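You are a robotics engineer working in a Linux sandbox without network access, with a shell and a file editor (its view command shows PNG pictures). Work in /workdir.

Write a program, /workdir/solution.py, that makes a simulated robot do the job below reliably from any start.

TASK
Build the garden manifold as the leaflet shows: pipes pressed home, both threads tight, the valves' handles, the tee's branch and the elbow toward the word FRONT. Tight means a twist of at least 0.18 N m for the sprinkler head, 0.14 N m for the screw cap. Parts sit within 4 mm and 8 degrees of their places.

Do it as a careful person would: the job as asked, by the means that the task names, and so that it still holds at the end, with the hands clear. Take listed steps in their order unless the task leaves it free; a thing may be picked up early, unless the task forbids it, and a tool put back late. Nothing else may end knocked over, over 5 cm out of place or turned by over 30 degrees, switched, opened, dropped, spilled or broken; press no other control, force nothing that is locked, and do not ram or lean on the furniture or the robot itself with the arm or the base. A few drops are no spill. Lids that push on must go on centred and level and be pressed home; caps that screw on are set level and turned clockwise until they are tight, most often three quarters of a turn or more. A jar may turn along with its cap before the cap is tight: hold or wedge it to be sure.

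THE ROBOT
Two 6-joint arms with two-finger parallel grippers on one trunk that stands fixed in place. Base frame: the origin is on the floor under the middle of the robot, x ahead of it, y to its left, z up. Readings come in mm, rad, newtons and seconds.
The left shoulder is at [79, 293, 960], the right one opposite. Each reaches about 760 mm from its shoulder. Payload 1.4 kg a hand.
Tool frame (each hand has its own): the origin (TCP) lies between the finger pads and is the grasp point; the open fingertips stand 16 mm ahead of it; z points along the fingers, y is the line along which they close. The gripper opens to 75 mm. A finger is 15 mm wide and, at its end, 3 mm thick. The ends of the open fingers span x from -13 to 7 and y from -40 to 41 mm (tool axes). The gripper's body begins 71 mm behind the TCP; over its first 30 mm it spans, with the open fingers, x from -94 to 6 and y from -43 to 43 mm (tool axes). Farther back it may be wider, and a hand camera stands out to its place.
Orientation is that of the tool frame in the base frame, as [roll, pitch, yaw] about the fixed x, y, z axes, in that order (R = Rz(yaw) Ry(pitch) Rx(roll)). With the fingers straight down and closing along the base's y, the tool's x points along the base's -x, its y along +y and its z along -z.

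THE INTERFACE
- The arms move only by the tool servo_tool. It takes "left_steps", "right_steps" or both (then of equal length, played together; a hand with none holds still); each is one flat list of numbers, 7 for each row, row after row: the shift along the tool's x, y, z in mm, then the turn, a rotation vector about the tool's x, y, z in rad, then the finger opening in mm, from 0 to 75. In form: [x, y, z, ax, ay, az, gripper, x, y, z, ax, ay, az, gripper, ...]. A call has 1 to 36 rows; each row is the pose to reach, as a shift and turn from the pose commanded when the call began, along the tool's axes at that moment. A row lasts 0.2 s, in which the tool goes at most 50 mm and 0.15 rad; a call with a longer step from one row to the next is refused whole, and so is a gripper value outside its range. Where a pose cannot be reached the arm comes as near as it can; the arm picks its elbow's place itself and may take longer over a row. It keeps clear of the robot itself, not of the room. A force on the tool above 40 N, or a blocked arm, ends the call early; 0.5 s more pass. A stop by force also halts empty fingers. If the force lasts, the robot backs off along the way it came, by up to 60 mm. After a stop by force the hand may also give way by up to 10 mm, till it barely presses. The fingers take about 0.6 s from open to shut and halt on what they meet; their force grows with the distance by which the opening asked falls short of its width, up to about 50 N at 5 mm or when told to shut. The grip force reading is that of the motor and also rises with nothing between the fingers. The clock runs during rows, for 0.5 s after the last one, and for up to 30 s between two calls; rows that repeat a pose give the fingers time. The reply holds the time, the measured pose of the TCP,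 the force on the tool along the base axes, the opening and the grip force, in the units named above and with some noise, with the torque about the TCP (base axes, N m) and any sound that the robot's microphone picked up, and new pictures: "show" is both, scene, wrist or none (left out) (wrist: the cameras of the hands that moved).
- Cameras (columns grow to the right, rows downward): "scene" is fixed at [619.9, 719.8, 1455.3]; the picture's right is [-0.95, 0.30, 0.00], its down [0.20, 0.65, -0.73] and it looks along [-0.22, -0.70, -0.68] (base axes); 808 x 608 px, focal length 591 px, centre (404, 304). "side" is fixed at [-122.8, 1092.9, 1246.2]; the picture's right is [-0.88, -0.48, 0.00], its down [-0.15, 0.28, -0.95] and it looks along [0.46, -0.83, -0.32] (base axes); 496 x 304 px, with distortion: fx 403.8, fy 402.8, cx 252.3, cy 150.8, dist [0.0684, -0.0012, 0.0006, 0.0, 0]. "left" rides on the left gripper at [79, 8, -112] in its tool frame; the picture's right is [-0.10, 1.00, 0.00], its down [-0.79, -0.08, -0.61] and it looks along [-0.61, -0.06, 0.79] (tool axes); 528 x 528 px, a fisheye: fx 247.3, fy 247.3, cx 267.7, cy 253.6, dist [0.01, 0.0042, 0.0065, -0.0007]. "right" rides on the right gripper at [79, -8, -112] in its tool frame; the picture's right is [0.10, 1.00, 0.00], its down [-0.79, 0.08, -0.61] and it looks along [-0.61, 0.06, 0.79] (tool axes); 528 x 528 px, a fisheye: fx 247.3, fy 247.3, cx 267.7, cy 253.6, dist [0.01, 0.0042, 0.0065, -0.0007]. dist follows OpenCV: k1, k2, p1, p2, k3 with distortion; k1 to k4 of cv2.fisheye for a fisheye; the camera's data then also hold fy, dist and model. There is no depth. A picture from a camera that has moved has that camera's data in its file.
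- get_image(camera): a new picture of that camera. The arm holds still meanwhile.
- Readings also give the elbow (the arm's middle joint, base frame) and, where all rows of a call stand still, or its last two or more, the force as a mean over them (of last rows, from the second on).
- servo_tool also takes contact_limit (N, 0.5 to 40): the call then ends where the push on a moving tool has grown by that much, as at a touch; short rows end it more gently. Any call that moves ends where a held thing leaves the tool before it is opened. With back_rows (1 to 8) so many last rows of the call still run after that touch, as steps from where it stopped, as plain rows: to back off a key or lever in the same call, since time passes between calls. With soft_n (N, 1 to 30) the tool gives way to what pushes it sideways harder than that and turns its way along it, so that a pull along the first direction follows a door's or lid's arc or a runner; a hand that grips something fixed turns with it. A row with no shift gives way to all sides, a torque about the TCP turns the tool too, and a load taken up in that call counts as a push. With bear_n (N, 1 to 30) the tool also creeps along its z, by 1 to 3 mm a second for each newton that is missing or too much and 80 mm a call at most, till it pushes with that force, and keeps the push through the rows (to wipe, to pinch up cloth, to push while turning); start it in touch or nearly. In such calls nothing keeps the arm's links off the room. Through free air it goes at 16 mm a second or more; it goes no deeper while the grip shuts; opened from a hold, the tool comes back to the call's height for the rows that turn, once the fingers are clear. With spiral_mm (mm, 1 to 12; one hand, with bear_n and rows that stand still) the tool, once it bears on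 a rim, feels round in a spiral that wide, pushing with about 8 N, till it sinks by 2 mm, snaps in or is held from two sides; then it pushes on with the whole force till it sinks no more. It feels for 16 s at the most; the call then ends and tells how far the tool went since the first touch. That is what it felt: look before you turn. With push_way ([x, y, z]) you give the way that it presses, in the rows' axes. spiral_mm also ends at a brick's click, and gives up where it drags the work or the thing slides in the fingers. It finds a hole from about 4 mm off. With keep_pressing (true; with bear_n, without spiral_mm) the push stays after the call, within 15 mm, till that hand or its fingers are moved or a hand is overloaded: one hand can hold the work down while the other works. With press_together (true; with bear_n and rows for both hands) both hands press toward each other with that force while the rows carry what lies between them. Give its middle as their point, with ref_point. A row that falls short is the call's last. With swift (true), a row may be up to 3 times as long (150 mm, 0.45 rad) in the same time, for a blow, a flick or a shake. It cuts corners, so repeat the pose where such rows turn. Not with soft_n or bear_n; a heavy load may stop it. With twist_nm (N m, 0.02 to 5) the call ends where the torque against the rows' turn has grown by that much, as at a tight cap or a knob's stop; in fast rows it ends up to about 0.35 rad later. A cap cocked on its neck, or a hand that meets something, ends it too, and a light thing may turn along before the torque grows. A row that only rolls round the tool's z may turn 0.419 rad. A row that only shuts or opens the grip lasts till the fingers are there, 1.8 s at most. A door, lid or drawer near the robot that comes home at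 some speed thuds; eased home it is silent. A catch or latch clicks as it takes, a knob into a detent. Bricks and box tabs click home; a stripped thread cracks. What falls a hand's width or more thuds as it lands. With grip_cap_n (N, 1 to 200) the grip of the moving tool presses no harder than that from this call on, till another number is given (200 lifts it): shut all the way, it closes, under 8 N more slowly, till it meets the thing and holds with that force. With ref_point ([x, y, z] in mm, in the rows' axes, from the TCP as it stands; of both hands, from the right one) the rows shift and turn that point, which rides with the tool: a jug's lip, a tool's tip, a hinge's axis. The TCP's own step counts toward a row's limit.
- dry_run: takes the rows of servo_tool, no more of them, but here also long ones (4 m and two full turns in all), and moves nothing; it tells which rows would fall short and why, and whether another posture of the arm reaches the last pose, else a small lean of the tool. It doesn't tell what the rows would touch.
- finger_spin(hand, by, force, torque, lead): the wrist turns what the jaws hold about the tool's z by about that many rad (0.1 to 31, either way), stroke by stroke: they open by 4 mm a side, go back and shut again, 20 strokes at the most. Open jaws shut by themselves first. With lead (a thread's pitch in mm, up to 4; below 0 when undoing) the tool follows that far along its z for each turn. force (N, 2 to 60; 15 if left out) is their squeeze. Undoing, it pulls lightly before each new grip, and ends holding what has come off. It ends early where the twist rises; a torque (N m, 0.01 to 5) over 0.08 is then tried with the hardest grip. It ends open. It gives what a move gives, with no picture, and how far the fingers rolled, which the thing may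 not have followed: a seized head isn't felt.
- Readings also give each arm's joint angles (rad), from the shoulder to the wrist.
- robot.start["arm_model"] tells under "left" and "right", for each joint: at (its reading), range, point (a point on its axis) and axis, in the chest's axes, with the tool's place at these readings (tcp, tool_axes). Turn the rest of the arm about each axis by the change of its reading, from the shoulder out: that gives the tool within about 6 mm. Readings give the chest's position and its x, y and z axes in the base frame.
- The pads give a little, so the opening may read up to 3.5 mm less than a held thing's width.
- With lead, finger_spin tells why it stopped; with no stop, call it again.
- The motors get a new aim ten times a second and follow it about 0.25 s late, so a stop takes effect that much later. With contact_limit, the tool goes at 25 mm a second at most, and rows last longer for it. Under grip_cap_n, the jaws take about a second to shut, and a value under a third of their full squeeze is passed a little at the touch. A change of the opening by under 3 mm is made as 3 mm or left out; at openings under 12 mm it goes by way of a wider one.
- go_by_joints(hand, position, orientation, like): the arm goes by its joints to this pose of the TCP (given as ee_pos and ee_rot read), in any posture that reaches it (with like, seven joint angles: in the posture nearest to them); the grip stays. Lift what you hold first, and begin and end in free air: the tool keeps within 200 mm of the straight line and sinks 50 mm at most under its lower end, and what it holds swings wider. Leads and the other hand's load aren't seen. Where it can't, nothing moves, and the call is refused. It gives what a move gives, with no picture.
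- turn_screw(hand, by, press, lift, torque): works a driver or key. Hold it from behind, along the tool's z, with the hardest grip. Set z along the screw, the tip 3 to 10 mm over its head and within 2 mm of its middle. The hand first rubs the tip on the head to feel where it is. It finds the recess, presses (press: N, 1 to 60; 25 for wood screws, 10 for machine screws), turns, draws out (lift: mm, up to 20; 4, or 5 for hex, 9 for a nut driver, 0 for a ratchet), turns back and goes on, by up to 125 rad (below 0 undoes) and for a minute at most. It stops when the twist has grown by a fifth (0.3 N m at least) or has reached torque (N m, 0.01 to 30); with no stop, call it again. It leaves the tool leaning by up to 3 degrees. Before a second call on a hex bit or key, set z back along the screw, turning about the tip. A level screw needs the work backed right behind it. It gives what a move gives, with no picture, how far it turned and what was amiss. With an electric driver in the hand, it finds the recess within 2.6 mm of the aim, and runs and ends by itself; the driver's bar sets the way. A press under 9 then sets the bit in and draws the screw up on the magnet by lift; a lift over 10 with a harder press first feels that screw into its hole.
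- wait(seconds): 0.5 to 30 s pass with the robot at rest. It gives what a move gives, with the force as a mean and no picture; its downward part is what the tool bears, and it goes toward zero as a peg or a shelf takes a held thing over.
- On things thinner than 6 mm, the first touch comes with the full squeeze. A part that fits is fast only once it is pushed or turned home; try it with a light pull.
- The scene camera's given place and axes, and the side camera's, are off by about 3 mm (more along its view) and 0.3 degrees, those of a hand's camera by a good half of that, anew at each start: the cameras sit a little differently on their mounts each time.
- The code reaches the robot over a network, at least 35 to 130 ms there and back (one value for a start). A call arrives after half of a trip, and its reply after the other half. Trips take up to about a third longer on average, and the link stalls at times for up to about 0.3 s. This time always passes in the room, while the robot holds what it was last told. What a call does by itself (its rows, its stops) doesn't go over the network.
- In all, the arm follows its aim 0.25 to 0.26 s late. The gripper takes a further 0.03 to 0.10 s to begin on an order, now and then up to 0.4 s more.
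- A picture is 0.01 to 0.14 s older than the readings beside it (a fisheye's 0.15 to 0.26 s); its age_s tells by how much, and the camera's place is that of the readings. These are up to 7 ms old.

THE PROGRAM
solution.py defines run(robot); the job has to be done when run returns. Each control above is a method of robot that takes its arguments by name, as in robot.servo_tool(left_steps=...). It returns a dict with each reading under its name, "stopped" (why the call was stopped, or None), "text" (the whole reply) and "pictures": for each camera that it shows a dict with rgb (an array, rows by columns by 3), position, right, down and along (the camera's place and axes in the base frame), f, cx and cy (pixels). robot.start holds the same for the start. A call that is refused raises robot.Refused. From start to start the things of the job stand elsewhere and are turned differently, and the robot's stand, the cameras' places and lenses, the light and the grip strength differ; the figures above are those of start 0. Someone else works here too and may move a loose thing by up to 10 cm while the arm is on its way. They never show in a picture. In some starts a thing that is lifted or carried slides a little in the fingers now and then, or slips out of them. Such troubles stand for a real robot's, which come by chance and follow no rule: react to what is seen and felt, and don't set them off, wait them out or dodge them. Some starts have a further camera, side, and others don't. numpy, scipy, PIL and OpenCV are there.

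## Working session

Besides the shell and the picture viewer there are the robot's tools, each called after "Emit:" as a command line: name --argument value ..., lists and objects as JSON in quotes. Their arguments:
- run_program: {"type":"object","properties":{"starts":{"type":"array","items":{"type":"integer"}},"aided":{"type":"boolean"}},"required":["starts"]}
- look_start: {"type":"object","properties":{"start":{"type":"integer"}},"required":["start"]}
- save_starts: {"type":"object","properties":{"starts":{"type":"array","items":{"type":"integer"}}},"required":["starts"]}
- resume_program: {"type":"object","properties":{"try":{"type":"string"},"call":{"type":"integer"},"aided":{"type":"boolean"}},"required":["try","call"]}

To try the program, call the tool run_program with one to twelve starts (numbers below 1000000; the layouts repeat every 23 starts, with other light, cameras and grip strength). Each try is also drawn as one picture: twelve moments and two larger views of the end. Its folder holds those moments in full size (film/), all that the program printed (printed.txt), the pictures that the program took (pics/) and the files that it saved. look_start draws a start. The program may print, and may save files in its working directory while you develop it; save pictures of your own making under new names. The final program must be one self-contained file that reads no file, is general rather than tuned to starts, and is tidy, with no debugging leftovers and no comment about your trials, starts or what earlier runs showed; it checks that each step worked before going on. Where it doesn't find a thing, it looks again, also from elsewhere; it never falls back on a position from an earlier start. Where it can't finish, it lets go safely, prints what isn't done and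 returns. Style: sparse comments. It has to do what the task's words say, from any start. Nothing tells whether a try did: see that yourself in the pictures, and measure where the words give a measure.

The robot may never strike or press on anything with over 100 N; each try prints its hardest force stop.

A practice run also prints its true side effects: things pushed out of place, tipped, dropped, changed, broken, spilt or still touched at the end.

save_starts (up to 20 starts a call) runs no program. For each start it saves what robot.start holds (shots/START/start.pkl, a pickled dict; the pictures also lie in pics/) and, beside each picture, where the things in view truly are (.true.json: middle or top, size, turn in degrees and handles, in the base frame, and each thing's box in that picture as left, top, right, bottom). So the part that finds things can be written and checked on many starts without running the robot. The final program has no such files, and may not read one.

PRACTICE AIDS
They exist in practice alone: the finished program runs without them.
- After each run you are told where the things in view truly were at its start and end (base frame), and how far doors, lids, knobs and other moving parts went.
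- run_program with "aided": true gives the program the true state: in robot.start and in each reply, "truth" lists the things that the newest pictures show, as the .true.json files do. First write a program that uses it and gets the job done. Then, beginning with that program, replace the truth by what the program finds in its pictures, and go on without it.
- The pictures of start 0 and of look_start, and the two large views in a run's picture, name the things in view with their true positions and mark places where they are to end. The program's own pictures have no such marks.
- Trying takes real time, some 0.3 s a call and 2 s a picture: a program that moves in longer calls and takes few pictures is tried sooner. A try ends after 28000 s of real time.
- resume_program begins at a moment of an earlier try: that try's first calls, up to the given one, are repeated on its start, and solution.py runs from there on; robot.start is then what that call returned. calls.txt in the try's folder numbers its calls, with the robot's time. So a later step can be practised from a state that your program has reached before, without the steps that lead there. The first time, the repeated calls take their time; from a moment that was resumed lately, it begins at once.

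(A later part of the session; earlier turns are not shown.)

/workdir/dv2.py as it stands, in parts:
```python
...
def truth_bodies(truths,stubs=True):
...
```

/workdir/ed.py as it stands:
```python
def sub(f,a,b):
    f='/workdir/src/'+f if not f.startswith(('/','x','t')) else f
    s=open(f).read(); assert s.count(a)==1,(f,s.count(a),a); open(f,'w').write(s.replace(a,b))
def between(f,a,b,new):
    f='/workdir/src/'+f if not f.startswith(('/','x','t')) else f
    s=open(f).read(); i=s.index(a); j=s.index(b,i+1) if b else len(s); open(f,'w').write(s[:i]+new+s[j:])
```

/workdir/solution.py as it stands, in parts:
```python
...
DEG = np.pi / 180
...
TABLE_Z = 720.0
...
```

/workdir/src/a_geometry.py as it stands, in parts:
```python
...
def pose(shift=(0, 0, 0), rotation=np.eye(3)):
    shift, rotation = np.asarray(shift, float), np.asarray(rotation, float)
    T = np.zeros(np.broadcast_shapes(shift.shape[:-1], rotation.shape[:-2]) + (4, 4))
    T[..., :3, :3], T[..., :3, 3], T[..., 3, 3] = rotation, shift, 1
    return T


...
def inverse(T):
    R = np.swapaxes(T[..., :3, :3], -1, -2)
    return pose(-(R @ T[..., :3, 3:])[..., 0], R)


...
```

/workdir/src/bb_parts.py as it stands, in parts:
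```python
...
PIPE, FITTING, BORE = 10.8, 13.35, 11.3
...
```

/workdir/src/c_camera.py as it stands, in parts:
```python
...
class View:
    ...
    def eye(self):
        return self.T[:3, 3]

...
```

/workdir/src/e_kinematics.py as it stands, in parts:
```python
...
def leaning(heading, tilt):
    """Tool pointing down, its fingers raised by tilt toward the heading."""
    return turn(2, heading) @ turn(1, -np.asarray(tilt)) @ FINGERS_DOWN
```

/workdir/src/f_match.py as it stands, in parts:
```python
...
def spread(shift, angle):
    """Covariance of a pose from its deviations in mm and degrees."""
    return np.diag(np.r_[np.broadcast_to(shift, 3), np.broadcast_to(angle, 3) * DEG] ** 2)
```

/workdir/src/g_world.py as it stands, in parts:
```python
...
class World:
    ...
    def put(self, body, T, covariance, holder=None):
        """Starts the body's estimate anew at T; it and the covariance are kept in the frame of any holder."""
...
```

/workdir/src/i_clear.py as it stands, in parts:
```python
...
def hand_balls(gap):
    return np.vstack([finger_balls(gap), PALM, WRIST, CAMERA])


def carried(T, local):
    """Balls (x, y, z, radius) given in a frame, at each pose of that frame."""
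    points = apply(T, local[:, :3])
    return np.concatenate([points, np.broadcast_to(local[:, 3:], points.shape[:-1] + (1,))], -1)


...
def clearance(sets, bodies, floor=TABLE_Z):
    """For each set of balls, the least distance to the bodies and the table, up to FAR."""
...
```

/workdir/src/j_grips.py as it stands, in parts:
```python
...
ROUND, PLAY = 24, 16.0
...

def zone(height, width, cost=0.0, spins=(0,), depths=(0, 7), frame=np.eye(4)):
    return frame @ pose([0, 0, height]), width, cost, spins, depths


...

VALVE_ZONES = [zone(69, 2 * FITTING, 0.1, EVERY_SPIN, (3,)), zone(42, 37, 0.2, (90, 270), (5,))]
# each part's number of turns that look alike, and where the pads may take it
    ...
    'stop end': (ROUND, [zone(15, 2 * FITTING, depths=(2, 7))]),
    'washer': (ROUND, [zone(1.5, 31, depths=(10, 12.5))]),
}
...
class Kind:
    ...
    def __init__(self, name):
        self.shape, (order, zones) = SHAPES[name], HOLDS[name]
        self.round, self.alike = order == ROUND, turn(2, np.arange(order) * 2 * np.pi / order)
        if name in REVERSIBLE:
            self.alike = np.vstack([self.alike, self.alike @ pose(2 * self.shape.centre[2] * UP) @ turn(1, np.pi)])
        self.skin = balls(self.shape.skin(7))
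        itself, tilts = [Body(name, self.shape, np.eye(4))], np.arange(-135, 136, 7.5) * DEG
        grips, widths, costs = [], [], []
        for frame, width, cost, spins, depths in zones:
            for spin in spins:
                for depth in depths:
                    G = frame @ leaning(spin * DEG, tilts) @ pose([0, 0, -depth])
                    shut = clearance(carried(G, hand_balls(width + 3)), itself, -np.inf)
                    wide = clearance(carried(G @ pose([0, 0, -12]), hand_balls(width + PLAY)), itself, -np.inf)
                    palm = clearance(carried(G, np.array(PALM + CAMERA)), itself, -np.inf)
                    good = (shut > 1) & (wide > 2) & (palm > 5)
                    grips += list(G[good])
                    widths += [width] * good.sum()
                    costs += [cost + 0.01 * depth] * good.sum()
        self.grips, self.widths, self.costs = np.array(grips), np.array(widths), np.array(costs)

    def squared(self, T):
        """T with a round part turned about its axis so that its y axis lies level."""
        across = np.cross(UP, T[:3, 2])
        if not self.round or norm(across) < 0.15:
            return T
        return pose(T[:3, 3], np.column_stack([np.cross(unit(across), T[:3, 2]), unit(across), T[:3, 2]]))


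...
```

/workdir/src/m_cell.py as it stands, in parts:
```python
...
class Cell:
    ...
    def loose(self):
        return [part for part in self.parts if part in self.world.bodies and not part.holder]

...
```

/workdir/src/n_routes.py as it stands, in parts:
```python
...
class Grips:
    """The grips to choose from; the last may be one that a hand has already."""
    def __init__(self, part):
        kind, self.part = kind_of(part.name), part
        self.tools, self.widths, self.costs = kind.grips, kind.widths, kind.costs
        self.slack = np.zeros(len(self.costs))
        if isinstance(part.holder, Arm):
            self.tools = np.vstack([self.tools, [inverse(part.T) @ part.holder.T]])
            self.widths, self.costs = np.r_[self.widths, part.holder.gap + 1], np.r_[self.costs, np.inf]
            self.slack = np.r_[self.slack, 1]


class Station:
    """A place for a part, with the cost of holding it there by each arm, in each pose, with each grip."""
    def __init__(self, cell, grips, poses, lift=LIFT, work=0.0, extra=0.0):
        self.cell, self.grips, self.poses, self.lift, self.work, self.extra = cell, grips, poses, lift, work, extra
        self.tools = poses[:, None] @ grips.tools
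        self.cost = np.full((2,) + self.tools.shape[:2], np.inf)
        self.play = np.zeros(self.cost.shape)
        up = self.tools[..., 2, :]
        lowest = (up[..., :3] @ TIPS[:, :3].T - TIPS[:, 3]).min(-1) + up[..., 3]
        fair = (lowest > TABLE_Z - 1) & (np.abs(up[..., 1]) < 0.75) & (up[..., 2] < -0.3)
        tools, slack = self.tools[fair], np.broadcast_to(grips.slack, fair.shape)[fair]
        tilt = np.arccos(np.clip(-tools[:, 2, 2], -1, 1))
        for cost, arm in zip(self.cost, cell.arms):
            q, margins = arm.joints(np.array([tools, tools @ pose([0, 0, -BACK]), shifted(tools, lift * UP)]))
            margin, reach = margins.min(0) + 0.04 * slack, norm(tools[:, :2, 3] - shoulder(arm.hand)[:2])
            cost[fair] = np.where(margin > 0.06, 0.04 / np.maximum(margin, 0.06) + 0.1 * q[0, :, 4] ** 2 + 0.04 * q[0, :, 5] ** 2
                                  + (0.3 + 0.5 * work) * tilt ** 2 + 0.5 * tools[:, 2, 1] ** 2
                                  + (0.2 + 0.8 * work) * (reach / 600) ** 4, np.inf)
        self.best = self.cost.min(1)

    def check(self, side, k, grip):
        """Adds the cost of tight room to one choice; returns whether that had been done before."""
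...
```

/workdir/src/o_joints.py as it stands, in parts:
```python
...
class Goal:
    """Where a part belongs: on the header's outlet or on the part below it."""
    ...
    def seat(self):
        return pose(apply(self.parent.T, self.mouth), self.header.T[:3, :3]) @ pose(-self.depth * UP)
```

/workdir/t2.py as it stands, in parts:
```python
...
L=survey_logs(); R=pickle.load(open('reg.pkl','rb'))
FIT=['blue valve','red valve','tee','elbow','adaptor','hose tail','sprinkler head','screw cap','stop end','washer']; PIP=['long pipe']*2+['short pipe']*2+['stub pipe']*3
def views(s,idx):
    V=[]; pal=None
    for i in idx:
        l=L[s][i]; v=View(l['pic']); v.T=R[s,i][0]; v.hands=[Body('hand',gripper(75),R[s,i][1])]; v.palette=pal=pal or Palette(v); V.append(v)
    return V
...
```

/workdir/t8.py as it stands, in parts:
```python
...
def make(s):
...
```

```bash
cd /workdir; cat x_common.py harness.py mk.sh dev.py ed.py pv.py dv2.py
```

```text
NAMES={'manifold header':'header','threaded adaptor':'adaptor','rubber washer':'washer','blue-handled stop valve':'blue valve','red-handled stop valve':'red valve','banded tee':'tee','spout elbow':'elbow'}
def truth_pose(t):
    R=turn(2,t['yaw']*DEG); shape=SHAPES[NAMES.get(t['name'],t['name'])]
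    if 60<t['tilt']<120: R=R@turn(1,t['tilt']*DEG)
    if t['tilt']>170: R=R@turn(0,np.pi)
    return shifted(R,np.array(t['centre'])-apply(R,shape.centre))
def aim_coarse(W,a,v):
    o=Outline(v,W.bodies,W.bodies+[a.hand_body()])
    im=cv2.GaussianBlur(np.log(v.rgb+25),(0,0),1.0); gx,gy=cv2.Sobel(im,cv2.CV_32F,1,0)/8,cv2.Sobel(im,cv2.CV_32F,0,1)/8
    p,q,c=(gx*gx).sum(2),(gx*gy).sum(2),(gy*gy).sum(2); m=np.sqrt(p+c); sat=m/(m+.08)
    E=cv2.GaussianBlur(np.dstack([(p-c)/(p+c+1e-9)*sat,2*q/(p+c+1e-9)*sat]),(0,0),2)
    k=np.random.default_rng(0).permutation(len(o.normals))[:500]; n=o.normals[k]; f=np.c_[n[:,0]**2-n[:,1]**2,2*n[:,0]*n[:,1]]*o.length[k,None]
    P=o.points()[k]; T0=v.T; p0=v.project(P); J=np.stack([(v.project(P,nudged(T0,np.r_[0,0,0,e*.02]))-v.project(P,nudged(T0,np.r_[0,0,0,-e*.02])))/.04 for e in np.eye(3)],-1)
    g=np.arange(-8,8.01)*DEG; G=np.stack(np.meshgrid(g,g,g),-1).reshape(-1,3); G=G[norm(G)<=8.8*DEG]
    y=G[(sample(E,p0+np.einsum('nij,wj->wni',J,G))*f).sum((1,2)).argmax()]
    S=a.sensitivity(True)[3:]; K=W.P@S.T@np.linalg.inv(S@W.P@S.T+np.eye(3)*(1*DEG)**2); W.x+=K@y; W.P-=K@S@W.P; W.refresh(); v.T=a.camera()
def boot(robot):
    W=World(); A={h:Arm(robot,W,h) for h in SIDES}; R={}; TR=list(robot.start['truth'])
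    for h,a in A.items():
        a.follow([a.joints(pose([370,330*SIDES[h],1000])@leaning(0,10*DEG))[0]]); a.hold(rows=1,show='wrist'); R[h]=robot.last; TR+=R[h]['truth']
    for t in TR:
        n=NAMES.get(t['name'],t['name'])
        if n in SHAPES and not any(b.name==n and norm(b.centre-t['centre'])<10 for b in W.bodies):
            b=Body(n,SHAPES[n],truth_pose(t)); b.t=t
            if t['tilt']<6: W.put(b,b.T,spread((1.5,1.5,.3),(.3,.3,1)) if n=='header' else spread((1.5,1.5,.5),(1,1,3)))
    get=lambda n:[b for b in W.bodies if b.name==n]
    w=get('washer')[0]; lp=get('long pipe')
    T=pose([*w.T[:2,3],720])@turn(2,w.t['yaw']*DEG)@pose([54.55,88.15,0]); W.put(Body('fittings board',SHAPES['fittings board'],T),T,spread((2,2,.2),(.1,.1,1)))
    T=pose([*(lp[0].T[:2,3]+lp[1].T[:2,3])/2,720])@turn(2,lp[0].t['yaw']*DEG)@pose([0,-77.5,0]); W.put(Body('pipe board',SHAPES['pipe board'],T),T,spread((2,2,.2),(.1,.1,1)))
    for h,a in A.items():
        v=a.view(R[h]['pictures'][h]); aim_coarse(W,a,v); W.observe(a,v)
    x,y=w.T[:2,3]; px,py=x+90,y+637; hx,hy=get('header')[0].T[:2,3]
    for h,G in (('left',[(px-15,py+80,925,-10,20),(px-15,py-80,925,10,20),(hx-30,hy+140,930,-15,25),(330,380,1000,0,10)]),('right',[(x+72,y-145,905,10,20),(x+72,y+35,905,-10,20),(hx-30,hy-140,930,15,25),(330,-380,1000,0,10)])):
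        for g in G:
            T=pose(g[:3])@leaning(g[3]*DEG,g[4]*DEG)
            while A[h].joints(T)[1]<.05: T=T@turn(1,-.05)
            A[h].follow([A[h].joints(T)[0]],look=True)
    return W,A,get
def bearing(a,p): d=p-shoulder(a.hand); return np.arctan2(d[1],d[0])
def servo(a,fn,tol=.7,tries=5,say=True):
    for k in range(tries):
        r=a.go(fn(),look=True); e=offset(a.T,fn())
        if say: print('  servo',a.robot.n,e[:3],e[3:]/DEG,a.stopped or '',' '.join('%s:%d'%(b.name[:4],u*100) for b,(u,n) in a.support.items() if b.holder or b.name=='header'))
        if norm(e[:2])<tol and abs(e[2])<2*tol and norm(e[3:])<1*DEG: break
def pick(W,a,b,height,heading,tilt,opening=45,lift=50,deep=0,**kw):
    G=lambda: pose(apply(b.T,[0,0,height]))@leaning(heading,tilt)@pose([0,0,-deep])
    pre=lambda d: G()@pose([0,0,-d])
    a.go(shifted(a.T,[0,0,max(0,940-a.T[2,3])]),opening=opening); a.follow([a.joints(shifted(pre(35),[0,0,60]))[0]]); a.go(pre(35),look=True); servo(a,G,1.0,3)
    r=a.hold(0,rows=1,**kw); r=a.hold(0,rows=2); print('gripped',a.robot.n,a.gap,a.grip,a.force)
    M=np.linalg.inv(about(apply(inverse(a.T),b.T[:3,3]))); W.put(b,b.T,M@spread((1,.7,1),(1.5,2,1.5))@M.T,a)
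    g0=inverse(a.T)@b.T; a.go(shifted(a.T,[0,0,lift]),pace=12,look=True); e=offset(inverse(a.T)@b.T,g0); print('lifted',a.robot.n,a.gap,a.force,e[:3],e[3:]/DEG,a.support.get(b))
def carry_pose(a,b,T,heading):
    """tool pose that has b at T, spun about its axis to the heading"""
    X=T@inverse(b.T)@a.T; y=X[:3,1]; h=np.arctan2(-y[0],y[1]); return T@turn(2,heading-h)@inverse(b.T)@a.T
def release(W,a,b,opening=45):
    a.hold(opening,rows=1); W.put(b,b.T,spread((1,1,2),2))
def run(robot):
    import sys
    robot=Tape(robot,*RESUME); out=sys.stdout; sys.stdout=open('out.txt','w',buffering=1)
    try: main(robot)
    except Exception: traceback.print_exc(file=sys.stdout); print('CRASH',file=out)
    sys.stdout=out; robot.save()

def tru(robot,*names): return [(t['name'][:6],t['centre'],t['foot_top_z'],t['yaw'],t['tilt']) for t in robot.last.get('truth',[]) if NAMES.get(t['name'],t['name']) in names]
def min_tilt(a,p,heading,margin=.12):
    for t in range(0,80,2):
        if a.joints(pose(p)@leaning(heading,t*DEG))[1]>margin and a.joints(pose(p+[0,0,30])@leaning(heading,t*DEG))[1]>.05: return t*DEG
def bear(a,poses,F,pace=3,look=True,**kw):
    path=a.line(*poses); rows,way=a.rows(path,pace,np.array([0,0,-F])); rows=np.vstack([rows,rows[-1],rows[-1]]); a.send(rows,path[:-1],look=look,**kw); a.mean=np.array(a.robot.last.get(a.hand+'_mean force',a.force))
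def pulse(a,q,F,stay=3):
    c=q+a.lead(q,np.array([0,0,-F])); n=max(4,int(norm(offset(*links(a.hand,np.array([c,q]))[6])[:3])/32)+1)
    a.send(np.vstack([np.linspace(a.command,c,n+1)[1:],[c]*stay,np.linspace(c,q+a.lead(q,np.array([0,0,-2.])),n+1)[1:]]))
def spun(T,c,ang): return pose(c)@turn(2,ang)@pose(-np.array(c))@T
def insert(W,a,b,S,hd,depth=21,top=36):
    rel=lambda:(inverse(S(0))@b.T)[:3,3]
    at=lambda z,xy=(0,0): carry_pose(a,b,S(z)@pose([*xy,0]),hd); rng=np.random.default_rng(2)
    for t in range(15):
        if t%5==0:
            if t: a.go(shifted(a.T,[0,0,10]),pace=6); loosen(W,a,b)
            a.go(at(18),look=True); a.go(at(11),look=True); a.go(at(6),look=True)
        a.go(*([shifted(a.T,[0,0,4-rel()[2]])] if t%5 else []),at(3),at(-5,rng.normal(0,.5,2)*(t>0)),pace=3); print(b.name,'tap',a.robot.n,rel(),a.force,said(a.robot.last))
        if rel()[2]<-3.2: break
    else: raise Exception('no entry')
    a.go(shifted(a.T,[0,0,-depth-rel()[2]]),pace=3); loosen(W,a,b); a.hold(look=True); print('  in',rel(),a.force,said(a.robot.last),tru(a.robot,b.name)); q0=a.q; z0=a.T[2,3]
    if 'snap' in a.text or not top: return
    for F in range(8,top+1,4):
        pulse(a,q0,F); print('  F',F,'%.1f'%(a.T[2,3]-z0),said(a.robot.last)[:100])
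        if 'snap' in a.text or a.stopped: break
    loosen(W,a,b); a.hold(look=True); print('  home',rel(),tru(a.robot,b.name))
def leave(W,a,b,opening=50):
    a.hold(opening,rows=3); W.put(b,b.T,spread((1,1,2),2)); a.go(a.T@pose([0,0,-30]),look=True); a.go(shifted(a.T@pose([0,0,-20]),[0,0,20]))
def park(a): a.follow([a.joints(pose([270,450*SIDES[a.hand],1030])@leaning(0,10*DEG))[0]])
def loosen(W,a,b):
    M=np.linalg.inv(about(apply(inverse(a.T),b.T[:3,3]))); W.doubt(b,M@spread((.7,.3,.7),(1,2,1))@M.T)
    for x in W.bodies:
        if x.name=='header' or (x.T[2,3]>760 and not x.holder): W.doubt(x,spread((1.5,1.5,.1),(.3,.3,.3)))
import pickle,hashlib,glob,os,time,traceback
np.set_printoptions(precision=2,suppress=True,linewidth=170)
def _strip(r):
    r=dict(r)
    if r.get('pictures'): r['pictures']={c:{**p,'rgb':hashlib.md5(np.ascontiguousarray(p['rgb']).tobytes()).hexdigest()} for c,p in r['pictures'].items()}
    return r
def load_tape(folder):
    log=pickle.load(open(folder+'/tape.pkl','rb')); files={}
    for d in {folder}|set(log[0][1].get('from',[])):
        if not os.path.exists(d+'/hash.pkl'): pickle.dump({hashlib.md5(np.ascontiguousarray(cv2.imread(f)[:,:,::-1]).tobytes()).hexdigest():os.path.abspath(f) for f in glob.glob(d+'/pics/*.png')},open(d+'/hash.pkl','wb'))
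        files.update(pickle.load(open(d+'/hash.pkl','rb')))
    return log,files
def _fill(r,files):
    r=dict(r)
    if r.get('pictures'): r['pictures']={c:{**p,'rgb':np.ascontiguousarray(cv2.imread(files[p['rgb']])[:,:,::-1])} for c,p in r['pictures'].items()}
    return r
class TapeEnd(BaseException): pass
class Tape:
    def __init__(self,robot,replay=None,upto=10**9):
        self.robot=robot; self.old=[]; self.Refused=robot.Refused if robot else type('Refused',(Exception,),{}); self.truth={}
        if replay:
            log,self.files=load_tape(replay); self.old=log[:upto+1]; self.start=_fill(log[0][2],self.files)
            self.log=[('start',{'from':[replay]+log[0][1].get('from',[])},log[0][2])]
        else: self.start=robot.start; self.log=[('start',{},_strip(robot.start))]
        self.see(self.start)
    def see(self,r):
        self.last=r
        for t in r.get('truth') or []: self.truth[t['name']]=t
    @property
    def n(self): return len(self.log)-1
    def __getattr__(self,name):
        if name.startswith('_'): raise AttributeError(name)
        def call(**args):
            if len(self.log)<len(self.old):
                e=self.old[len(self.log)]; self.log.append(e)
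                if e[0]!=name: print('TAPE MISMATCH',self.n,e[0],name)
                if isinstance(e[2],str): raise self.Refused(e[2])
                r=_fill(e[2],self.files)
            elif self.robot is None: raise TapeEnd()
            else:
                try: r=getattr(self.robot,name)(**args)
                except self.Refused as x: self.log.append((name,args,str(x))); raise
                self.log.append((name,args,_strip(r)))
            self.see(r); return r
        return call
    def save(self):
        if self.robot: pickle.dump(self.log,open('tape.pkl','wb'))
def said(r): return ' | '.join(l for l in r['text'].split('\n') if 'joints allow' not in l and not l.startswith(('left_','right_','clock','chest','truth','[','{',' ')))[:400]
#!/bin/bash
# mk.sh experiment.py : solution.py = src + experiment
cat src/*.py > solution.py; for f in "$@"; do echo >> solution.py; echo >> solution.py; cat $f >> solution.py; done
python -c "import ast;ast.parse(open('solution.py').read())"
import glob,pickle,json,sys,time,os
for f in sorted(glob.glob('/workdir/src/*.py')): exec(compile(open(f).read(),f,'exec'))
np.set_printoptions(precision=2,suppress=True,linewidth=170)
from sheet import sheet
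def sub(f,a,b):
    f='/workdir/src/'+f if not f.startswith(('/','x','t')) else f
    s=open(f).read(); assert s.count(a)==1,(f,s.count(a),a); open(f,'w').write(s.replace(a,b))
def between(f,a,b,new):
    f='/workdir/src/'+f if not f.startswith(('/','x','t')) else f
    s=open(f).read(); i=s.index(a); j=s.index(b,i+1) if b else len(s); open(f,'w').write(s[:i]+new+s[j:])
# pv.py run call[,call..] [zoom half cx cy] : wrist pictures of these calls
from dev import *
exec(open('harness.py').read())
log,files=load_tape('/workdir/runs/'+sys.argv[1]); z,half,cx,cy=[float(x) for x in (sys.argv[3:]+['2','80','267','220'][len(sys.argv)-3:])]; ims=[]
for n in map(int,sys.argv[2].split(',')):
    while isinstance(log[n][2],str) or not log[n][2].get('pictures'): n+=1
    for c,p in _fill(log[n][2],files)['pictures'].items():
        im=(255*(p['rgb'][:,:,::-1]/255)**.75).astype(np.uint8)[int(max(cy-half,0)):int(cy+half),int(max(cx-half,0)):int(cx+half)]
        im=cv2.resize(im,None,fx=z,fy=z,interpolation=cv2.INTER_CUBIC); cv2.putText(im,f'{n}{c[0]}',(3,14),0,.5,(0,255,0)); ims.append(im)
k=max(1,min(len(ims),int(1100/ims[0].shape[1]))); ims+=[ims[0]*0]*(-len(ims)%k)
cv2.imwrite('v/a.png',np.vstack([np.hstack(ims[i:i+k]) for i in range(0,len(ims),k)]))
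from dev import *
NAMES={'manifold header':'header','threaded adaptor':'adaptor','rubber washer':'washer','blue-handled stop valve':'blue valve','red-handled stop valve':'red valve','banded tee':'tee','spout elbow':'elbow'}
def merge_truth(truths):
    T=[]
    for tr in truths:
        for t in tr:
            if not any(u['name']==NAMES.get(t['name'],t['name']) and norm(np.array(u['centre'])-t['centre'])<10 for u in T): T.append({**t,'name':NAMES.get(t['name'],t['name'])})
    return [t for t in T if t['name'] in SHAPES]
def truth_pose(t):
    R=turn(2,t['yaw']*DEG); shape=SHAPES[t['name']]
    if 60<t['tilt']<120: R=R@turn(1,t['tilt']*DEG)
    if t['tilt']>170: R=R@turn(0,np.pi)
    return shifted(R,np.array(t['centre'])-apply(R,shape.centre))
def truth_bodies(truths,stubs=True):
    B=[]
    for t in merge_truth(truths):
        b=Body(t['name'],SHAPES[t['name']],truth_pose(t)); b.t=t; b.ok=t['tilt']<6 or (t['tilt']==90 and 'pipe' in t['name']); B.append(b)
    w=[b for b in B if b.name=='washer']; lp=[b for b in B if b.name=='long pipe']
    def add(n,T,ok=True): b=Body(n,SHAPES[n],T); b.ok=ok; b.t=None; B.append(b)
    if w: add('fittings board',pose([*w[0].T[:2,3],720])@turn(2,w[0].t['yaw']*DEG)@pose([54.55,88.15,0]))
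    if len(lp)==2:
        P=pose([*(lp[0].T[:2,3]+lp[1].T[:2,3])/2,720])@turn(2,lp[0].t['yaw']*DEG)
        add('pipe board',P@pose([0,-77.5,0]))
        if stubs:
            for xy in ((-32,-109.5),(32,-142.5)): add('stub pipe',P@pose([*xy,9]),False)
    return B
def draw(view,o=None,scale=2,col=(0,255,0),im=None):
    if im is None: im=cv2.resize((255*(view.rgb/255)**.75).astype(np.uint8)[:,:,::-1],None,fx=scale,fy=scale,interpolation=cv2.INTER_CUBIC)
    if o is not None:
        for p,n in zip(view.project(o.points()),o.normals):
            t=np.array([n[1],-n[0]])*.9
            a,b=[tuple((((p+k*t+.5)*scale-.5)*16).round().astype(int)) for k in (-1,1)]
            cv2.line(im,a,b,col,1,cv2.LINE_AA,4)
    return im
def survey_logs():
    return {int(f.split('start')[1].split('/')[0]):pickle.load(open(f,'rb')) for f in sorted(glob.glob('/workdir/runs/00[89]_start*/log.pkl'))}
```

```bash
cd /workdir; cat t2.py | head -40; ls runs | tail -30; ls shots/0 shots/0/pics; du -sh runs; df -h . | tail -1
```

```text
from dv2 import *
L=survey_logs(); R=pickle.load(open('reg.pkl','rb'))
FIT=['blue valve','red valve','tee','elbow','adaptor','hose tail','sprinkler head','screw cap','stop end','washer']; PIP=['long pipe']*2+['short pipe']*2+['stub pipe']*3
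def views(s,idx):
    V=[]; pal=None
    for i in idx:
        l=L[s][i]; v=View(l['pic']); v.T=R[s,i][0]; v.hands=[Body('hand',gripper(75),R[s,i][1])]; v.palette=pal=pal or Palette(v); V.append(v)
    return V
def test(s,side,show=False):
    B=truth_bodies([l['truth'] for l in L[s]]); known=[b for b in B if b.name in SLABS]
    bd=[b for b in known if b.name==('fittings board' if side else 'pipe board')][0]
    V=views(s,[side,2+side,4+side,6+side]); c=bd.T[:2,3]; t=time.time()
    F=find(FIT if side else PIP,V,known,(c-[190,190],c+[190,220])); out=[]
    for b,e in F:
        T=[u for u in B if u.name==b.name]; u=min(T,key=lambda u:norm(u.centre-b.centre)); d=norm(u.centre-b.centre); tilt=np.degrees(np.arccos(b.T[2,2])); tt=u.t['tilt'] if u.t else 0
        if b.name in REVERSIBLE: tilt=min(tilt,180-tilt)
        dy=np.degrees(angle_between(b.T[:3,1],u.T[:3,1])) if HOLDS[b.name][0]==1 and tt<6 else 0
        bad=d>4 or abs(tilt-tt)>8 or dy>10
        out.append('%s %d'%(b.name[:5],e)+(' [d%.0f t%.0f/%d y%.0f]'%(d,tilt,tt,dy) if bad else ''))
    print(s,s%23,'%.0fs'%(time.time()-t),'; '.join(out),flush=True)
    if show:
        A=[b for b,e in F]; cv2.imwrite('v/a.png',np.vstack([np.hstack([draw(v,Outline(v,A,A+known+v.hands))[:640,130:930] for v in V[k:k+2]]) for k in (0,2)]))
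if __name__=='__main__':
    for s in (sorted(L) if sys.argv[1]=='all' else map(int,sys.argv[1].split(','))):
        for side in map(int,sys.argv[2]): test(s,side,len(sys.argv)>3)
009_start65
009_start66
009_start67
009_start68
010_start55
010_start65
011_start65
012_start55
012_start60
013_start46
013_start47
013_start48
013_start50
013_start52
013_start54
013_start56
013_start59
013_start60
013_start63
014_start55
014_start60
015_start55
016_start60
017_start55
017_start60
018_start50
018_start53
018_start60
019_start55
019_start60
shots/0:
pics
start.pkl

shots/0/pics:
000_left.json
000_left.png
000_left.true.json
000_right.json
000_right.png
000_right.true.json
000_scene.json
000_scene.png
000_scene.true.json
000_side.json
000_side.png
000_side.true.json
1.4G	runs
/dev/vda        252G  3.3G   78G   4% /
```

View /workdir/start0/pics/000_scene.png

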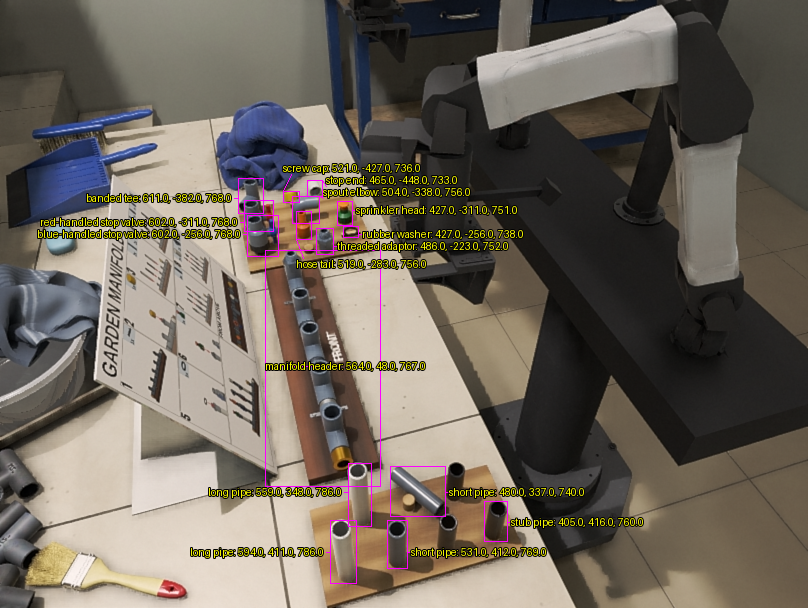

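```bash
cd /workdir; export OMP_NUM_THREADS=1 OPENBLAS_NUM_THREADS=1; cat > t10.py <<'E'
from t8 import *
s=int(sys.argv[1]); c=make(s)
for p in c.loose():
    if p.T[2,2]<.9 and p.T[2,2]>-.9: print(p.name,p.centre,p.T[:3,2],p.sureness)
p=[p for p in c.loose() if p.name==sys.argv[2] and abs(p.T[2,2])<.9][0]
grips=Grips(p); kind=kind_of(p.name); st=Station(c,grips,kind.squared(p.T)@kind.alike)
print(np.isfinite(st.cost).sum((1,2)))
for side,k,g in zip(*np.nonzero(np.isfinite(st.cost))):
    st.check(side,k,g)
for side,k,g in zip(*np.nonzero(np.isfinite(st.cost))):
    T=st.tools[k,g]; G=grips.tools[g]; print(side,k,g,'%.2f'%st.cost[side,k,g],'tilt',int(np.degrees(np.arccos(-T[2,2]))),'h',G[2,3],'gt',int(np.degrees(np.arctan2(G[0,2],-G[2,2]))),st.play[side,k,g])
E
python t10.py 46 'short pipe' | head -70
```

```text
screw cap [ 519.7  -426.23  740.73] [-0.14 -0.44  0.89] 0.0
washer [ 427.5  -258.47  737.42] [-0.09 -0.47  0.88] 0.0
stop end [ 465. -448.  733.] [1.   0.02 0.02] 0.0
short pipe [480.47 336.87 739.16] [-0.51  0.86  0.03] 0.0
[552   0]
```

```bash
cd /workdir; cat x3.py; cat x5.py | head -60; cat runs/019_start60/calls.txt | head -5; ls runs/019_start60
```

```text
RESUME=('/workdir/runs/014_start55',114)
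def main(robot):
    W,A,get=boot(robot); a=A['right']; H=get('header')[0]; b=get('screw cap')[0]
    S=lambda z: H.T@pose([OUTLETS[4],0,93.1+z]); hd=bearing(a,S(0)[:3,3]); tilt=max(min_tilt(a,S(20)[:3,3],hd+d) for d in (-.6,0,.6)); print('tilt',tilt/DEG)
    pick(W,a,b,20,bearing(a,b.T[:3,3]),tilt,opening=50,lift=130)
    a.follow([a.joints(carry_pose(a,b,S(40),hd+.6))[0]],look=True)
    rel=lambda:(inverse(S(0))@b.T)[:3,3]
    servo(a,lambda: carry_pose(a,b,S(3),hd+.6),.8); p=rel(); a.go(shifted(a.T,[0,0,-5-p[2]]),pace=2,look=True); print('enter',p,rel(),a.force,a.torque,said(robot.last))
    r=push(a,a.q,[0,0,-3],look=True); print('lean',rel(),a.mean,said(r),tru(robot,'screw cap'))
    for stroke in range(18):
        T0=a.T; c=S(0)[:3,3]; c[:2]=b.T[:2,3]
        for k in range(1,5):
            Ts=np.array([pose(c)@turn(2,-.3*(k-1+u))@pose(-c)@T0 for u in (.25,.5,.75,1,1,1)]); q=a.joints(Ts)[0]; way=np.sign(q[3]-q[0])
            r=a.send(np.array([loaded(a,x,[0,0,-3])+a.friction*way*[1,0,0,0,1,1] for x in q])); a.note(r)
            lag=offset(Ts[-1],a.T); print(stroke,k,'z',rel(),'lag %.1f'%(lag[5]/DEG),r['right_mean force'],a.torque,said(r))
            if r['stopped']: a.command=a.q
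            if abs(a.torque[2])>.7: break
        tight=abs(a.torque[2])>.7
        r=push(a,a.q,[0,0,-1]); a.hold(46,rows=2); a.command=a.q; W.put(b,b.T,spread((1,1,2),2)); W.doubt(H,spread((1,1,.1),(.2,.2,.3)))
        G=lambda h:pose(apply(b.T,[0,0,20]))@leaning(h,tilt)
        a.go(G(hd),G(hd+.6),look=True); print('regrip',rel(),tru(robot,'screw cap','header'))
        if tight: break
        servo(a,lambda:G(hd+.6),1,2,say=False); a.hold(0,rows=2); W.put(b,b.T,spread(1,1.5),a)
    a.hold(50,rows=3); a.go(a.T@pose([0,0,-40]),look=True); print('end',rel())
RESUME=()
def main(robot):
    W,A,get=boot(robot); a=A['left']; H=get('header')[0]; k=0 if H.T[1,0]<0 else 3; b=sorted(get('long pipe'),key=lambda b:b.T[0,3])[1]
    S=lambda z: H.T@pose([OUTLETS[k],0,SOCKET_TOP+z]); tilt=45*DEG; rng=np.random.default_rng(1); LOG=[]
    b=min(get('long pipe'),key=lambda b:b.T[1,3])
    pick(W,a,b,65,bearing(a,b.T[:3,3])+.25,tilt,lift=130)
    hd=bearing(a,S(0)[:3,3]); a.follow([a.joints(carry_pose(a,b,S(60),hd))[0]],look=True)
    rel=lambda:(inverse(S(0))@b.T)[:3,3]
    at=lambda z,xy=(0,0): carry_pose(a,b,S(z)@pose([*xy,0]),hd)
    def aim():
        M=np.linalg.inv(about(apply(inverse(a.T),b.T[:3,3]))); a.go(shifted(a.T,[0,0,max(0,14-rel()[2])]),pace=6); W.doubt(b,M@spread((.3,.2,.3),(.5,1.5,.5))@M.T); W.doubt(H,spread((.5,.5,0),(0,0,.2)))
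        a.go(at(20),look=True); a.go(at(12),look=True); a.go(at(7),look=True); print('aim',robot.n,rel(),[t for t in tru(robot,'long pipe','header') if t[2][0]>780 or t[0][0]=='m'])
    aim()
    for t in range(40):
        xy=rng.normal(0,.6,2); up=[shifted(a.T,[0,0,4-rel()[2]])] if t else []
        a.go(*up,at(3,xy),at(-4.5,xy),pace=3); LOG.append(('tap',xy,rel(),a.force,(inverse(S(0))@b.T)[:2,2]))
        if t%20==19: aim()
    for t in range(6):
        a.go(at(3),at(-1),pace=3); p=rel(); u=np.arange(1,31)*.62; T=a.T; f=1.+.5*(t%2)
        bear(a,[shifted(T,[(.8+.13*x)*np.cos(x),(.8+.13*x)*np.sin(x),-2-p[2]]) for x in u],f,look=False); print('spiral',f,p,rel(),a.mean); aim()
    for t in range(4):
        a.go(at(3),at(-1,(1,1)),pace=3); p=rel()
        a.hold(rows=2,bear_n=5,spiral_mm=4,push_way=list(-a.T[2,:3])); print('builtin',p,rel(),a.force,said(robot.last)); a.command=a.q; a.unsure[:]=1
        if 'snap' in a.text: break
        aim()
    pickle.dump(LOG,open('log.pkl','wb')); leave(W,a,b)
1 2.6 s servo_tool
2 3.4 s servo_tool
3 5.2 s servo_tool
4 6.0 s servo_tool
5 9.0 s servo_tool
calls.txt
film
film.png
hash.pkl
out.txt
pics
printed.txt
solution.py
tape.pkl
```

```bash
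cd /workdir; export OMP_NUM_THREADS=1 OPENBLAS_NUM_THREADS=1; python - <<'E'
from ed import *
between('j_grips.py','def zone(','VALVE_ZONES','''def zone(height, width, cost=0.0, spins=(0,), depths=(0, 7), frame=np.eye(4), aside=0.0):
    return frame @ pose([0, 0, height]), width, cost, spins, [(aside, 0, depth) for depth in depths]


def pipe_zones(*heights):
    return [zone(height, 2 * PIPE, 0.004 * height, depths=(0, 7.5)) for height in heights]


''')
sub('j_grips.py',"[zone(1.5, 31, depths=(10, 12.5))]","[zone(1.5, 31, depths=(10,)), zone(1.5, 31, 0.3, depths=(13.2,), aside=3)]")
sub('j_grips.py','''        for frame, width, cost, spins, depths in zones:
            for spin in spins:
                for depth in depths:
                    G = frame @ leaning(spin * DEG, tilts) @ pose([0, 0, -depth])
                    shut = clearance(carried(G, hand_balls(width + 3)), itself, -np.inf)
                    wide = clearance(carried(G @ pose([0, 0, -12]), hand_balls(width + PLAY)), itself, -np.inf)
                    palm = clearance(carried(G, np.array(PALM + CAMERA)), itself, -np.inf)
                    good = (shut > 1) & (wide > 2) & (palm > 5)
                    grips += list(G[good])
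                    widths += [width] * good.sum()
                    costs += [cost + 0.01 * depth] * good.sum()
''','''        for frame, width, cost, spins, touches in zones:
            for spin, touch in product(spins, touches):
                G = frame @ leaning(spin * DEG, tilts) @ inverse(pose(touch))
                shut = clearance(carried(G, hand_balls(width + 3)), itself, -np.inf)
                wide = clearance(carried(G @ pose([0, 0, -12]), hand_balls(width + PLAY)), itself, -np.inf)
                palm = clearance(carried(G, np.array(PALM + CAMERA)), itself, -np.inf)
                good = (shut > 1) & (wide > 2) & (palm > 5)
                grips += list(G[good])
                widths += [width] * good.sum()
                costs += [cost + 0.02 * touch[2]] * good.sum()
''')
sub('n_routes.py','''        self.slack = np.zeros(len(self.costs))
''','''        self.slack = np.full(len(self.costs), 1.5 * (part.name == 'washer'))
''')
sub('n_routes.py',"self.slack = np.r_[self.slack, 1]","self.slack = np.r_[self.slack, self.slack[0] + 1]")
sub('n_routes.py',"(lowest > TABLE_Z - 1)","(lowest > TABLE_Z - 2)")
sub('n_routes.py',"margins.min(0) + 0.04 * slack","margins.min(0) + 0.04 * np.isinf(costs)")
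sub('n_routes.py',"tools, slack = self.tools[fair], np.broadcast_to(grips.slack, fair.shape)[fair]","tools, costs = self.tools[fair], np.broadcast_to(grips.costs, fair.shape)[fair]")
E
(python t8.py 46,48,50,52,54,56,58,60,62,64,66,68 3.2 > o1.txt 2>&1 &  python t8.py 47,49,51,53,55,57,59,61,63,65,67 3.2 > o2.txt 2>&1; wait) ; sort -n o1.txt o2.txt | cut -c1-420
```

```text
                                                                                                                     ~^^^
    c=make(s); tops={}; out=[]; t=time.time()
    st=pickle.load(open(f'shots/{s%23}/start.pkl','rb')); c=Cell(FakeRobot(st)); B=truth_bodies([l['truth'] for l in L[s]]); known=[b for b in B if b.name in SLABS]
  File "/workdir/t8.py", line 28, in <module>
  File "/workdir/t8.py", line 5, in make
0 41s shor 5.9 L15_ L0_ L37_ L52@557; blue 3.3 R60 R59@662; spri 3.6 R7 R7 L22 L22@507; hose 3.4 R8 R7 L30 L30@527; stop 6.7 R47_ R45_ R29_ R59@562
KeyError: 61
Traceback (most recent call last):
1 34s spri 4.6 R19_ R18_ L41_ L59@454
2 7s stop 4.9 R21_ R22_ R37_ R52@413
3 37s shor 6.6 L17_ L7_ L37_ L52@533; adap 3.3 L46_ L67@477; spri 3.4 R7 R7 L14 L14@477
4 14s spri 3.5 R0 R0 L14 L14@479
5 10s 
6 5s spri 3.9 R45_ R67@540
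7 29s stop 4.9 R0_ R0_ L37_ L52@457
8 6s elbo inf 
9 7s 
10 11s 
11 10s wash 3.7 R32_ R59@686; spri 5.1 R16_ R19_ L41_ L59@517
12 35s stop inf 
13 15s elbo inf 
14 3s 
16 33s shor 6.1 L15_ L7_ L37_ L52@580; wash 4.6 R7 R7 L22 L22@521; spri 3.8 R6 R7 L22 L22@520; elbo inf 
18 11s scre 5.8 R16_ R45_ R22_ R67@496; wash 3.5 R31_ R59@674; spri 3.6 R7 R7 L22 L22@490
20 7s spri 4.6 R1_ R3_ L48_ L52@446; stub 3.6 R37_ R67@491
22 4s 
```

```bash
cd /workdir; export OMP_NUM_THREADS=1 OPENBLAS_NUM_THREADS=1; cat > t10.py <<'E'
from t8 import *
def upto(s,name):
    c=make(s); tops={}
    for n,o in LEAFLET:
        g=Goal(c.header,n,o,tops.get(o)); p=[p for p in c.loose() if p.name==n][0]
        if n==name: return c,p,g
        c.world.put(p,g.seat(),spread(1,1),g.parent)
        if n!='washer': tops[o]=p
def show(st):
    print(np.isfinite(st.cost).sum((1,2)))
    for ch in zip(*np.nonzero(np.isfinite(st.cost))): st.check(*ch)
    print(np.isfinite(st.cost).sum((1,2)))
    for ch in sorted(zip(*np.nonzero(np.isfinite(st.cost))),key=lambda ch:st.cost[ch])[:6]:
        side,k,g=ch; T=st.tools[k,g]; G=st.grips.tools[g]; print('  ',side,k,g,'%.2f'%st.cost[ch],'tilt',int(np.degrees(np.arccos(-T[2,2]))),'at',G[:3,3],'z',G[:3,2],st.play[ch])
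if __name__=='__main__':
  for s in map(int,sys.argv[1].split(',')):
    c,p,g=upto(s,sys.argv[2]); print(s%23,p.name,p.centre,p.T[:3,2],p.T[:3,1],'goal',g.seat()[:3,3],g.seat()[:3,1])
    grips=Grips(p); kind=kind_of(p.name); show(Station(c,grips,kind.squared(p.T)@kind.alike)); show(Station(c,grips,g.seat()@(SPINS if HOLDS[p.name][0]>1 else SPINS[:1]),g.depth+14,1.))
E
python t10.py 54,59,62 elbow; python t10.py 58 'stop end'
```

```text
8 elbow [ 454.02 -288.36  755.74] [-0.03  0.    1.  ] [ 1.   -0.01  0.03] goal [509.   115.   924.41] [ 1.   -0.09  0.  ]
[ 0 47]
[ 0 36]
   1 0 56 0.11 tilt 9 at [-0.   -0.91 30.94] z [ 0.    0.13 -0.99] 16.0
   1 0 55 0.11 tilt 1 at [-0. -0. 31.] z [ 0.  0. -1.] 16.0
   1 0 57 0.12 tilt 16 at [-0.   -1.81 30.76] z [ 0.    0.26 -0.97] 16.0
   1 0 19 0.13 tilt 9 at [ 0.  0. 24.] z [ 0.    0.13 -0.99] 16.0
   1 0 18 0.13 tilt 1 at [ 0.  0. 24.] z [ 0.  0. -1.] 16.0
   1 0 20 0.14 tilt 16 at [ 0.  0. 24.] z [ 0.    0.26 -0.97] 16.0
[24  7]
[15  5]
   0 0 58 0.70 tilt 22 at [-0.   -2.68 30.47] z [ 0.    0.38 -0.92] 16.0
   0 0 59 0.74 tilt 30 at [-0.   -3.5  30.06] z [ 0.    0.5  -0.87] 16.0
   0 0 21 0.74 tilt 22 at [ 0.  0. 24.] z [ 0.    0.38 -0.92] 16.0
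   0 0 22 0.77 tilt 30 at [ 0.  0. 24.] z [ 0.    0.5  -0.87] 16.0
   0 0 60 0.84 tilt 37 at [-0.   -4.26 29.55] z [ 0.    0.61 -0.79] 16.0
   0 0 23 0.86 tilt 37 at [ 0.  0. 24.] z [ 0.    0.61 -0.79] 16.0
13 elbow [ 454.12 -287.94  755.69] [-0.03  0.01  1.  ] [ 1.   -0.    0.03] goal [530.   102.   924.41] [1. 0. 0.]
[ 0 47]
[ 0 36]
   1 0 56 0.11 tilt 9 at [-0.   -0.91 30.94] z [ 0.    0.13 -0.99] 16.0
   1 0 55 0.12 tilt 1 at [-0. -0. 31.] z [ 0.  0. -1.] 16.0
   1 0 57 0.12 tilt 16 at [-0.   -1.81 30.76] z [ 0.    0.26 -0.97] 16.0
   1 0 19 0.13 tilt 9 at [ 0.  0. 24.] z [ 0.    0.13 -0.99] 16.0
   1 0 18 0.13 tilt 1 at [ 0.  0. 24.] z [ 0.  0. -1.] 16.0
   1 0 20 0.14 tilt 16 at [ 0.  0. 24.] z [ 0.    0.26 -0.97] 16.0
[22  6]
[13  4]
   0 0 59 0.85 tilt 30 at [-0.   -3.5  30.06] z [ 0.    0.5  -0.87] 16.0
   0 0 22 0.88 tilt 30 at [ 0.  0. 24.] z [ 0.    0.5  -0.87] 16.0
   0 0 60 0.94 tilt 37 at [-0.   -4.26 29.55] z [ 0.    0.61 -0.79] 16.0
   0 0 23 0.97 tilt 37 at [ 0.  0. 24.] z [ 0.    0.61 -0.79] 16.0
   0 0 61 1.08 tilt 45 at [-0.   -4.95 28.95] z [ 0.    0.71 -0.71] 16.0
   0 0 24 1.10 tilt 45 at [ 0.  0. 24.] z [ 0.    0.71 -0.71] 16.0
16 elbow [ 493.4  -421.03  742.61] [ 0.9   0.44 -0.03] [ 0.44 -0.9  -0.03] goal [570.    10.   924.41] [1. 0. 0.]
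[ 0 14]
[0 0]
[11  9]
[8 8]
   0 0 61 1.56 tilt 45 at [-0.   -4.95 28.95] z [ 0.    0.71 -0.71] 16.0
   0 0 24 1.60 tilt 45 at [ 0.  0. 24.] z [ 0.    0.71 -0.71] 16.0
   0 0 62 1.67 tilt 52 at [-0.   -5.55 28.26] z [ 0.    0.79 -0.61] 16.0
   0 0 25 1.70 tilt 52 at [ 0.  0. 24.] z [ 0.    0.79 -0.61] 16.0
   1 0 62 1.75 tilt 52 at [-0.   -5.55 28.26] z [ 0.    0.79 -0.61] 16.0
   1 0 25 1.79 tilt 52 at [ 0.  0. 24.] z [ 0.    0.79 -0.61] 16.0
12 stop end [ 485.36 -575.03  734.98] [-0.02  0.03 -1.  ] [-0.    1.    0.03] goal [ 439.64 -128.37  959.41] [ 0.99 -0.12  0.  ]
[ 0 53]
[0 0]
[ 60 202]
[ 50 201]
   1 8 58 0.58 tilt 22 at [-2.68  0.   21.47] z [ 0.38  0.   -0.92] 16.0
   1 9 58 0.58 tilt 22 at [-2.68  0.   21.47] z [ 0.38  0.   -0.92] 16.0
   1 7 58 0.59 tilt 22 at [-2.68  0.   21.47] z [ 0.38  0.   -0.92] 16.0
   1 10 58 0.61 tilt 22 at [-2.68  0.   21.47] z [ 0.38  0.   -0.92] 16.0
   1 8 21 0.62 tilt 22 at [-0.77  0.   16.85] z [ 0.38  0.   -0.92] 16.0
   1 6 58 0.62 tilt 22 at [-2.68  0.   21.47] z [ 0.38  0.   -0.92] 16.0
```

```bash
cd /workdir; export OMP_NUM_THREADS=1 OPENBLAS_NUM_THREADS=1; python - <<'E'
from t8 import *
for s in sorted(L):
    B=truth_bodies([l['truth'] for l in L[s]]); f=[b for b in B if b.name=='fittings board'][0]; p=[b for b in B if b.name=='pipe board'][0]
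    far=[(b.name[:5],*(b.centre-f.T[:3,3])[:2].round().astype(int).tolist()) for b in B if b.name in FIT and (abs(b.centre-f.T[:3,3])[:2]>125).any()]
    far+=[(b.name[:5],*(b.centre-p.T[:3,3])[:2].round().astype(int).tolist()) for b in B if b.name in PIP and (abs(b.centre-p.T[:3,3])[:2]>125).any()]
    print(s%23,f.T[:2,3].round(),int(np.degrees(np.arctan2(f.T[1,0],f.T[0,0]))),p.T[:2,3].round(),far)
ims=[views(s,[i])[0].rgb[:330] for s,i in ((58,1),(58,3),(62,1),(62,3))]
cv2.imwrite('v/a.png',np.vstack([np.hstack(ims[:2]),np.hstack(ims[2:])])[:,:,::-1])
E
```

```text
10 [ 465. -411.] -90 [477. 282.] []
15 [ 415. -311.] -90 [421. 385.] []
0 [ 515. -311.] -90 [499. 382.] [('stop ', -50, -137)]
1 [ 465. -310.] -90 [465. 380.] []
2 [ 415. -461.] -90 [406. 228.] [('stop ', 75, -133)]
3 [ 465. -361.] -90 [477. 337.] [('adapt', -103, 223)]
4 [ 515. -311.] -90 [517. 386.] [('adapt', -95, 154), ('stop ', -136, -133)]
5 [ 415. -411.] -90 [441. 280.] []
6 [ 415. -411.] -90 [401. 280.] [('adapt', -109, 256)]
7 [ 415. -260.] -90 [426. 441.] [('adapt', -101, 160), ('stop ', 80, -126)]
8 [ 465. -261.] -90 [450. 428.] [('adapt', -87, 161)]
9 [ 465. -411.] -90 [465. 280.] [('stop ', -140, 120)]
10 [ 465. -411.] -90 [477. 282.] []
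11 [ 515. -361.] -90 [518. 337.] [('adapt', -42, 155)]
12 [ 415. -411.] -90 [430. 292.] [('stop ', 71, -165)]
13 [ 465. -260.] -90 [468. 431.] [('adapt', -42, 162)]
14 [ 465. -411.] -90 [450. 283.] [('adapt', -51, 159)]
16 [ 515. -361.] -90 [498. 338.] [('adapt', -55, 170)]
17 [ 415. -412.] -94 [431. 295.] [('screw', -134, -41)]
18 [ 515. -361.] -90 [515. 330.] [('screw', -132, -87)]
19 [ 415. -461.] -90 [415. 230.] [('stop ', -55, -129)]
20 [ 465. -361.] -90 [466. 327.] []
21 [ 415. -411.] -90 [418. 287.] [('stop ', -21, -140)]
22 [ 465. -361.] -90 [464. 336.] [('adapt', -111, 160)][ WARN:0@0.723] global loadsave.cpp:1063 imwrite_ Unsupported depth image for selected encoder is fallbacked to CV_8U.
```

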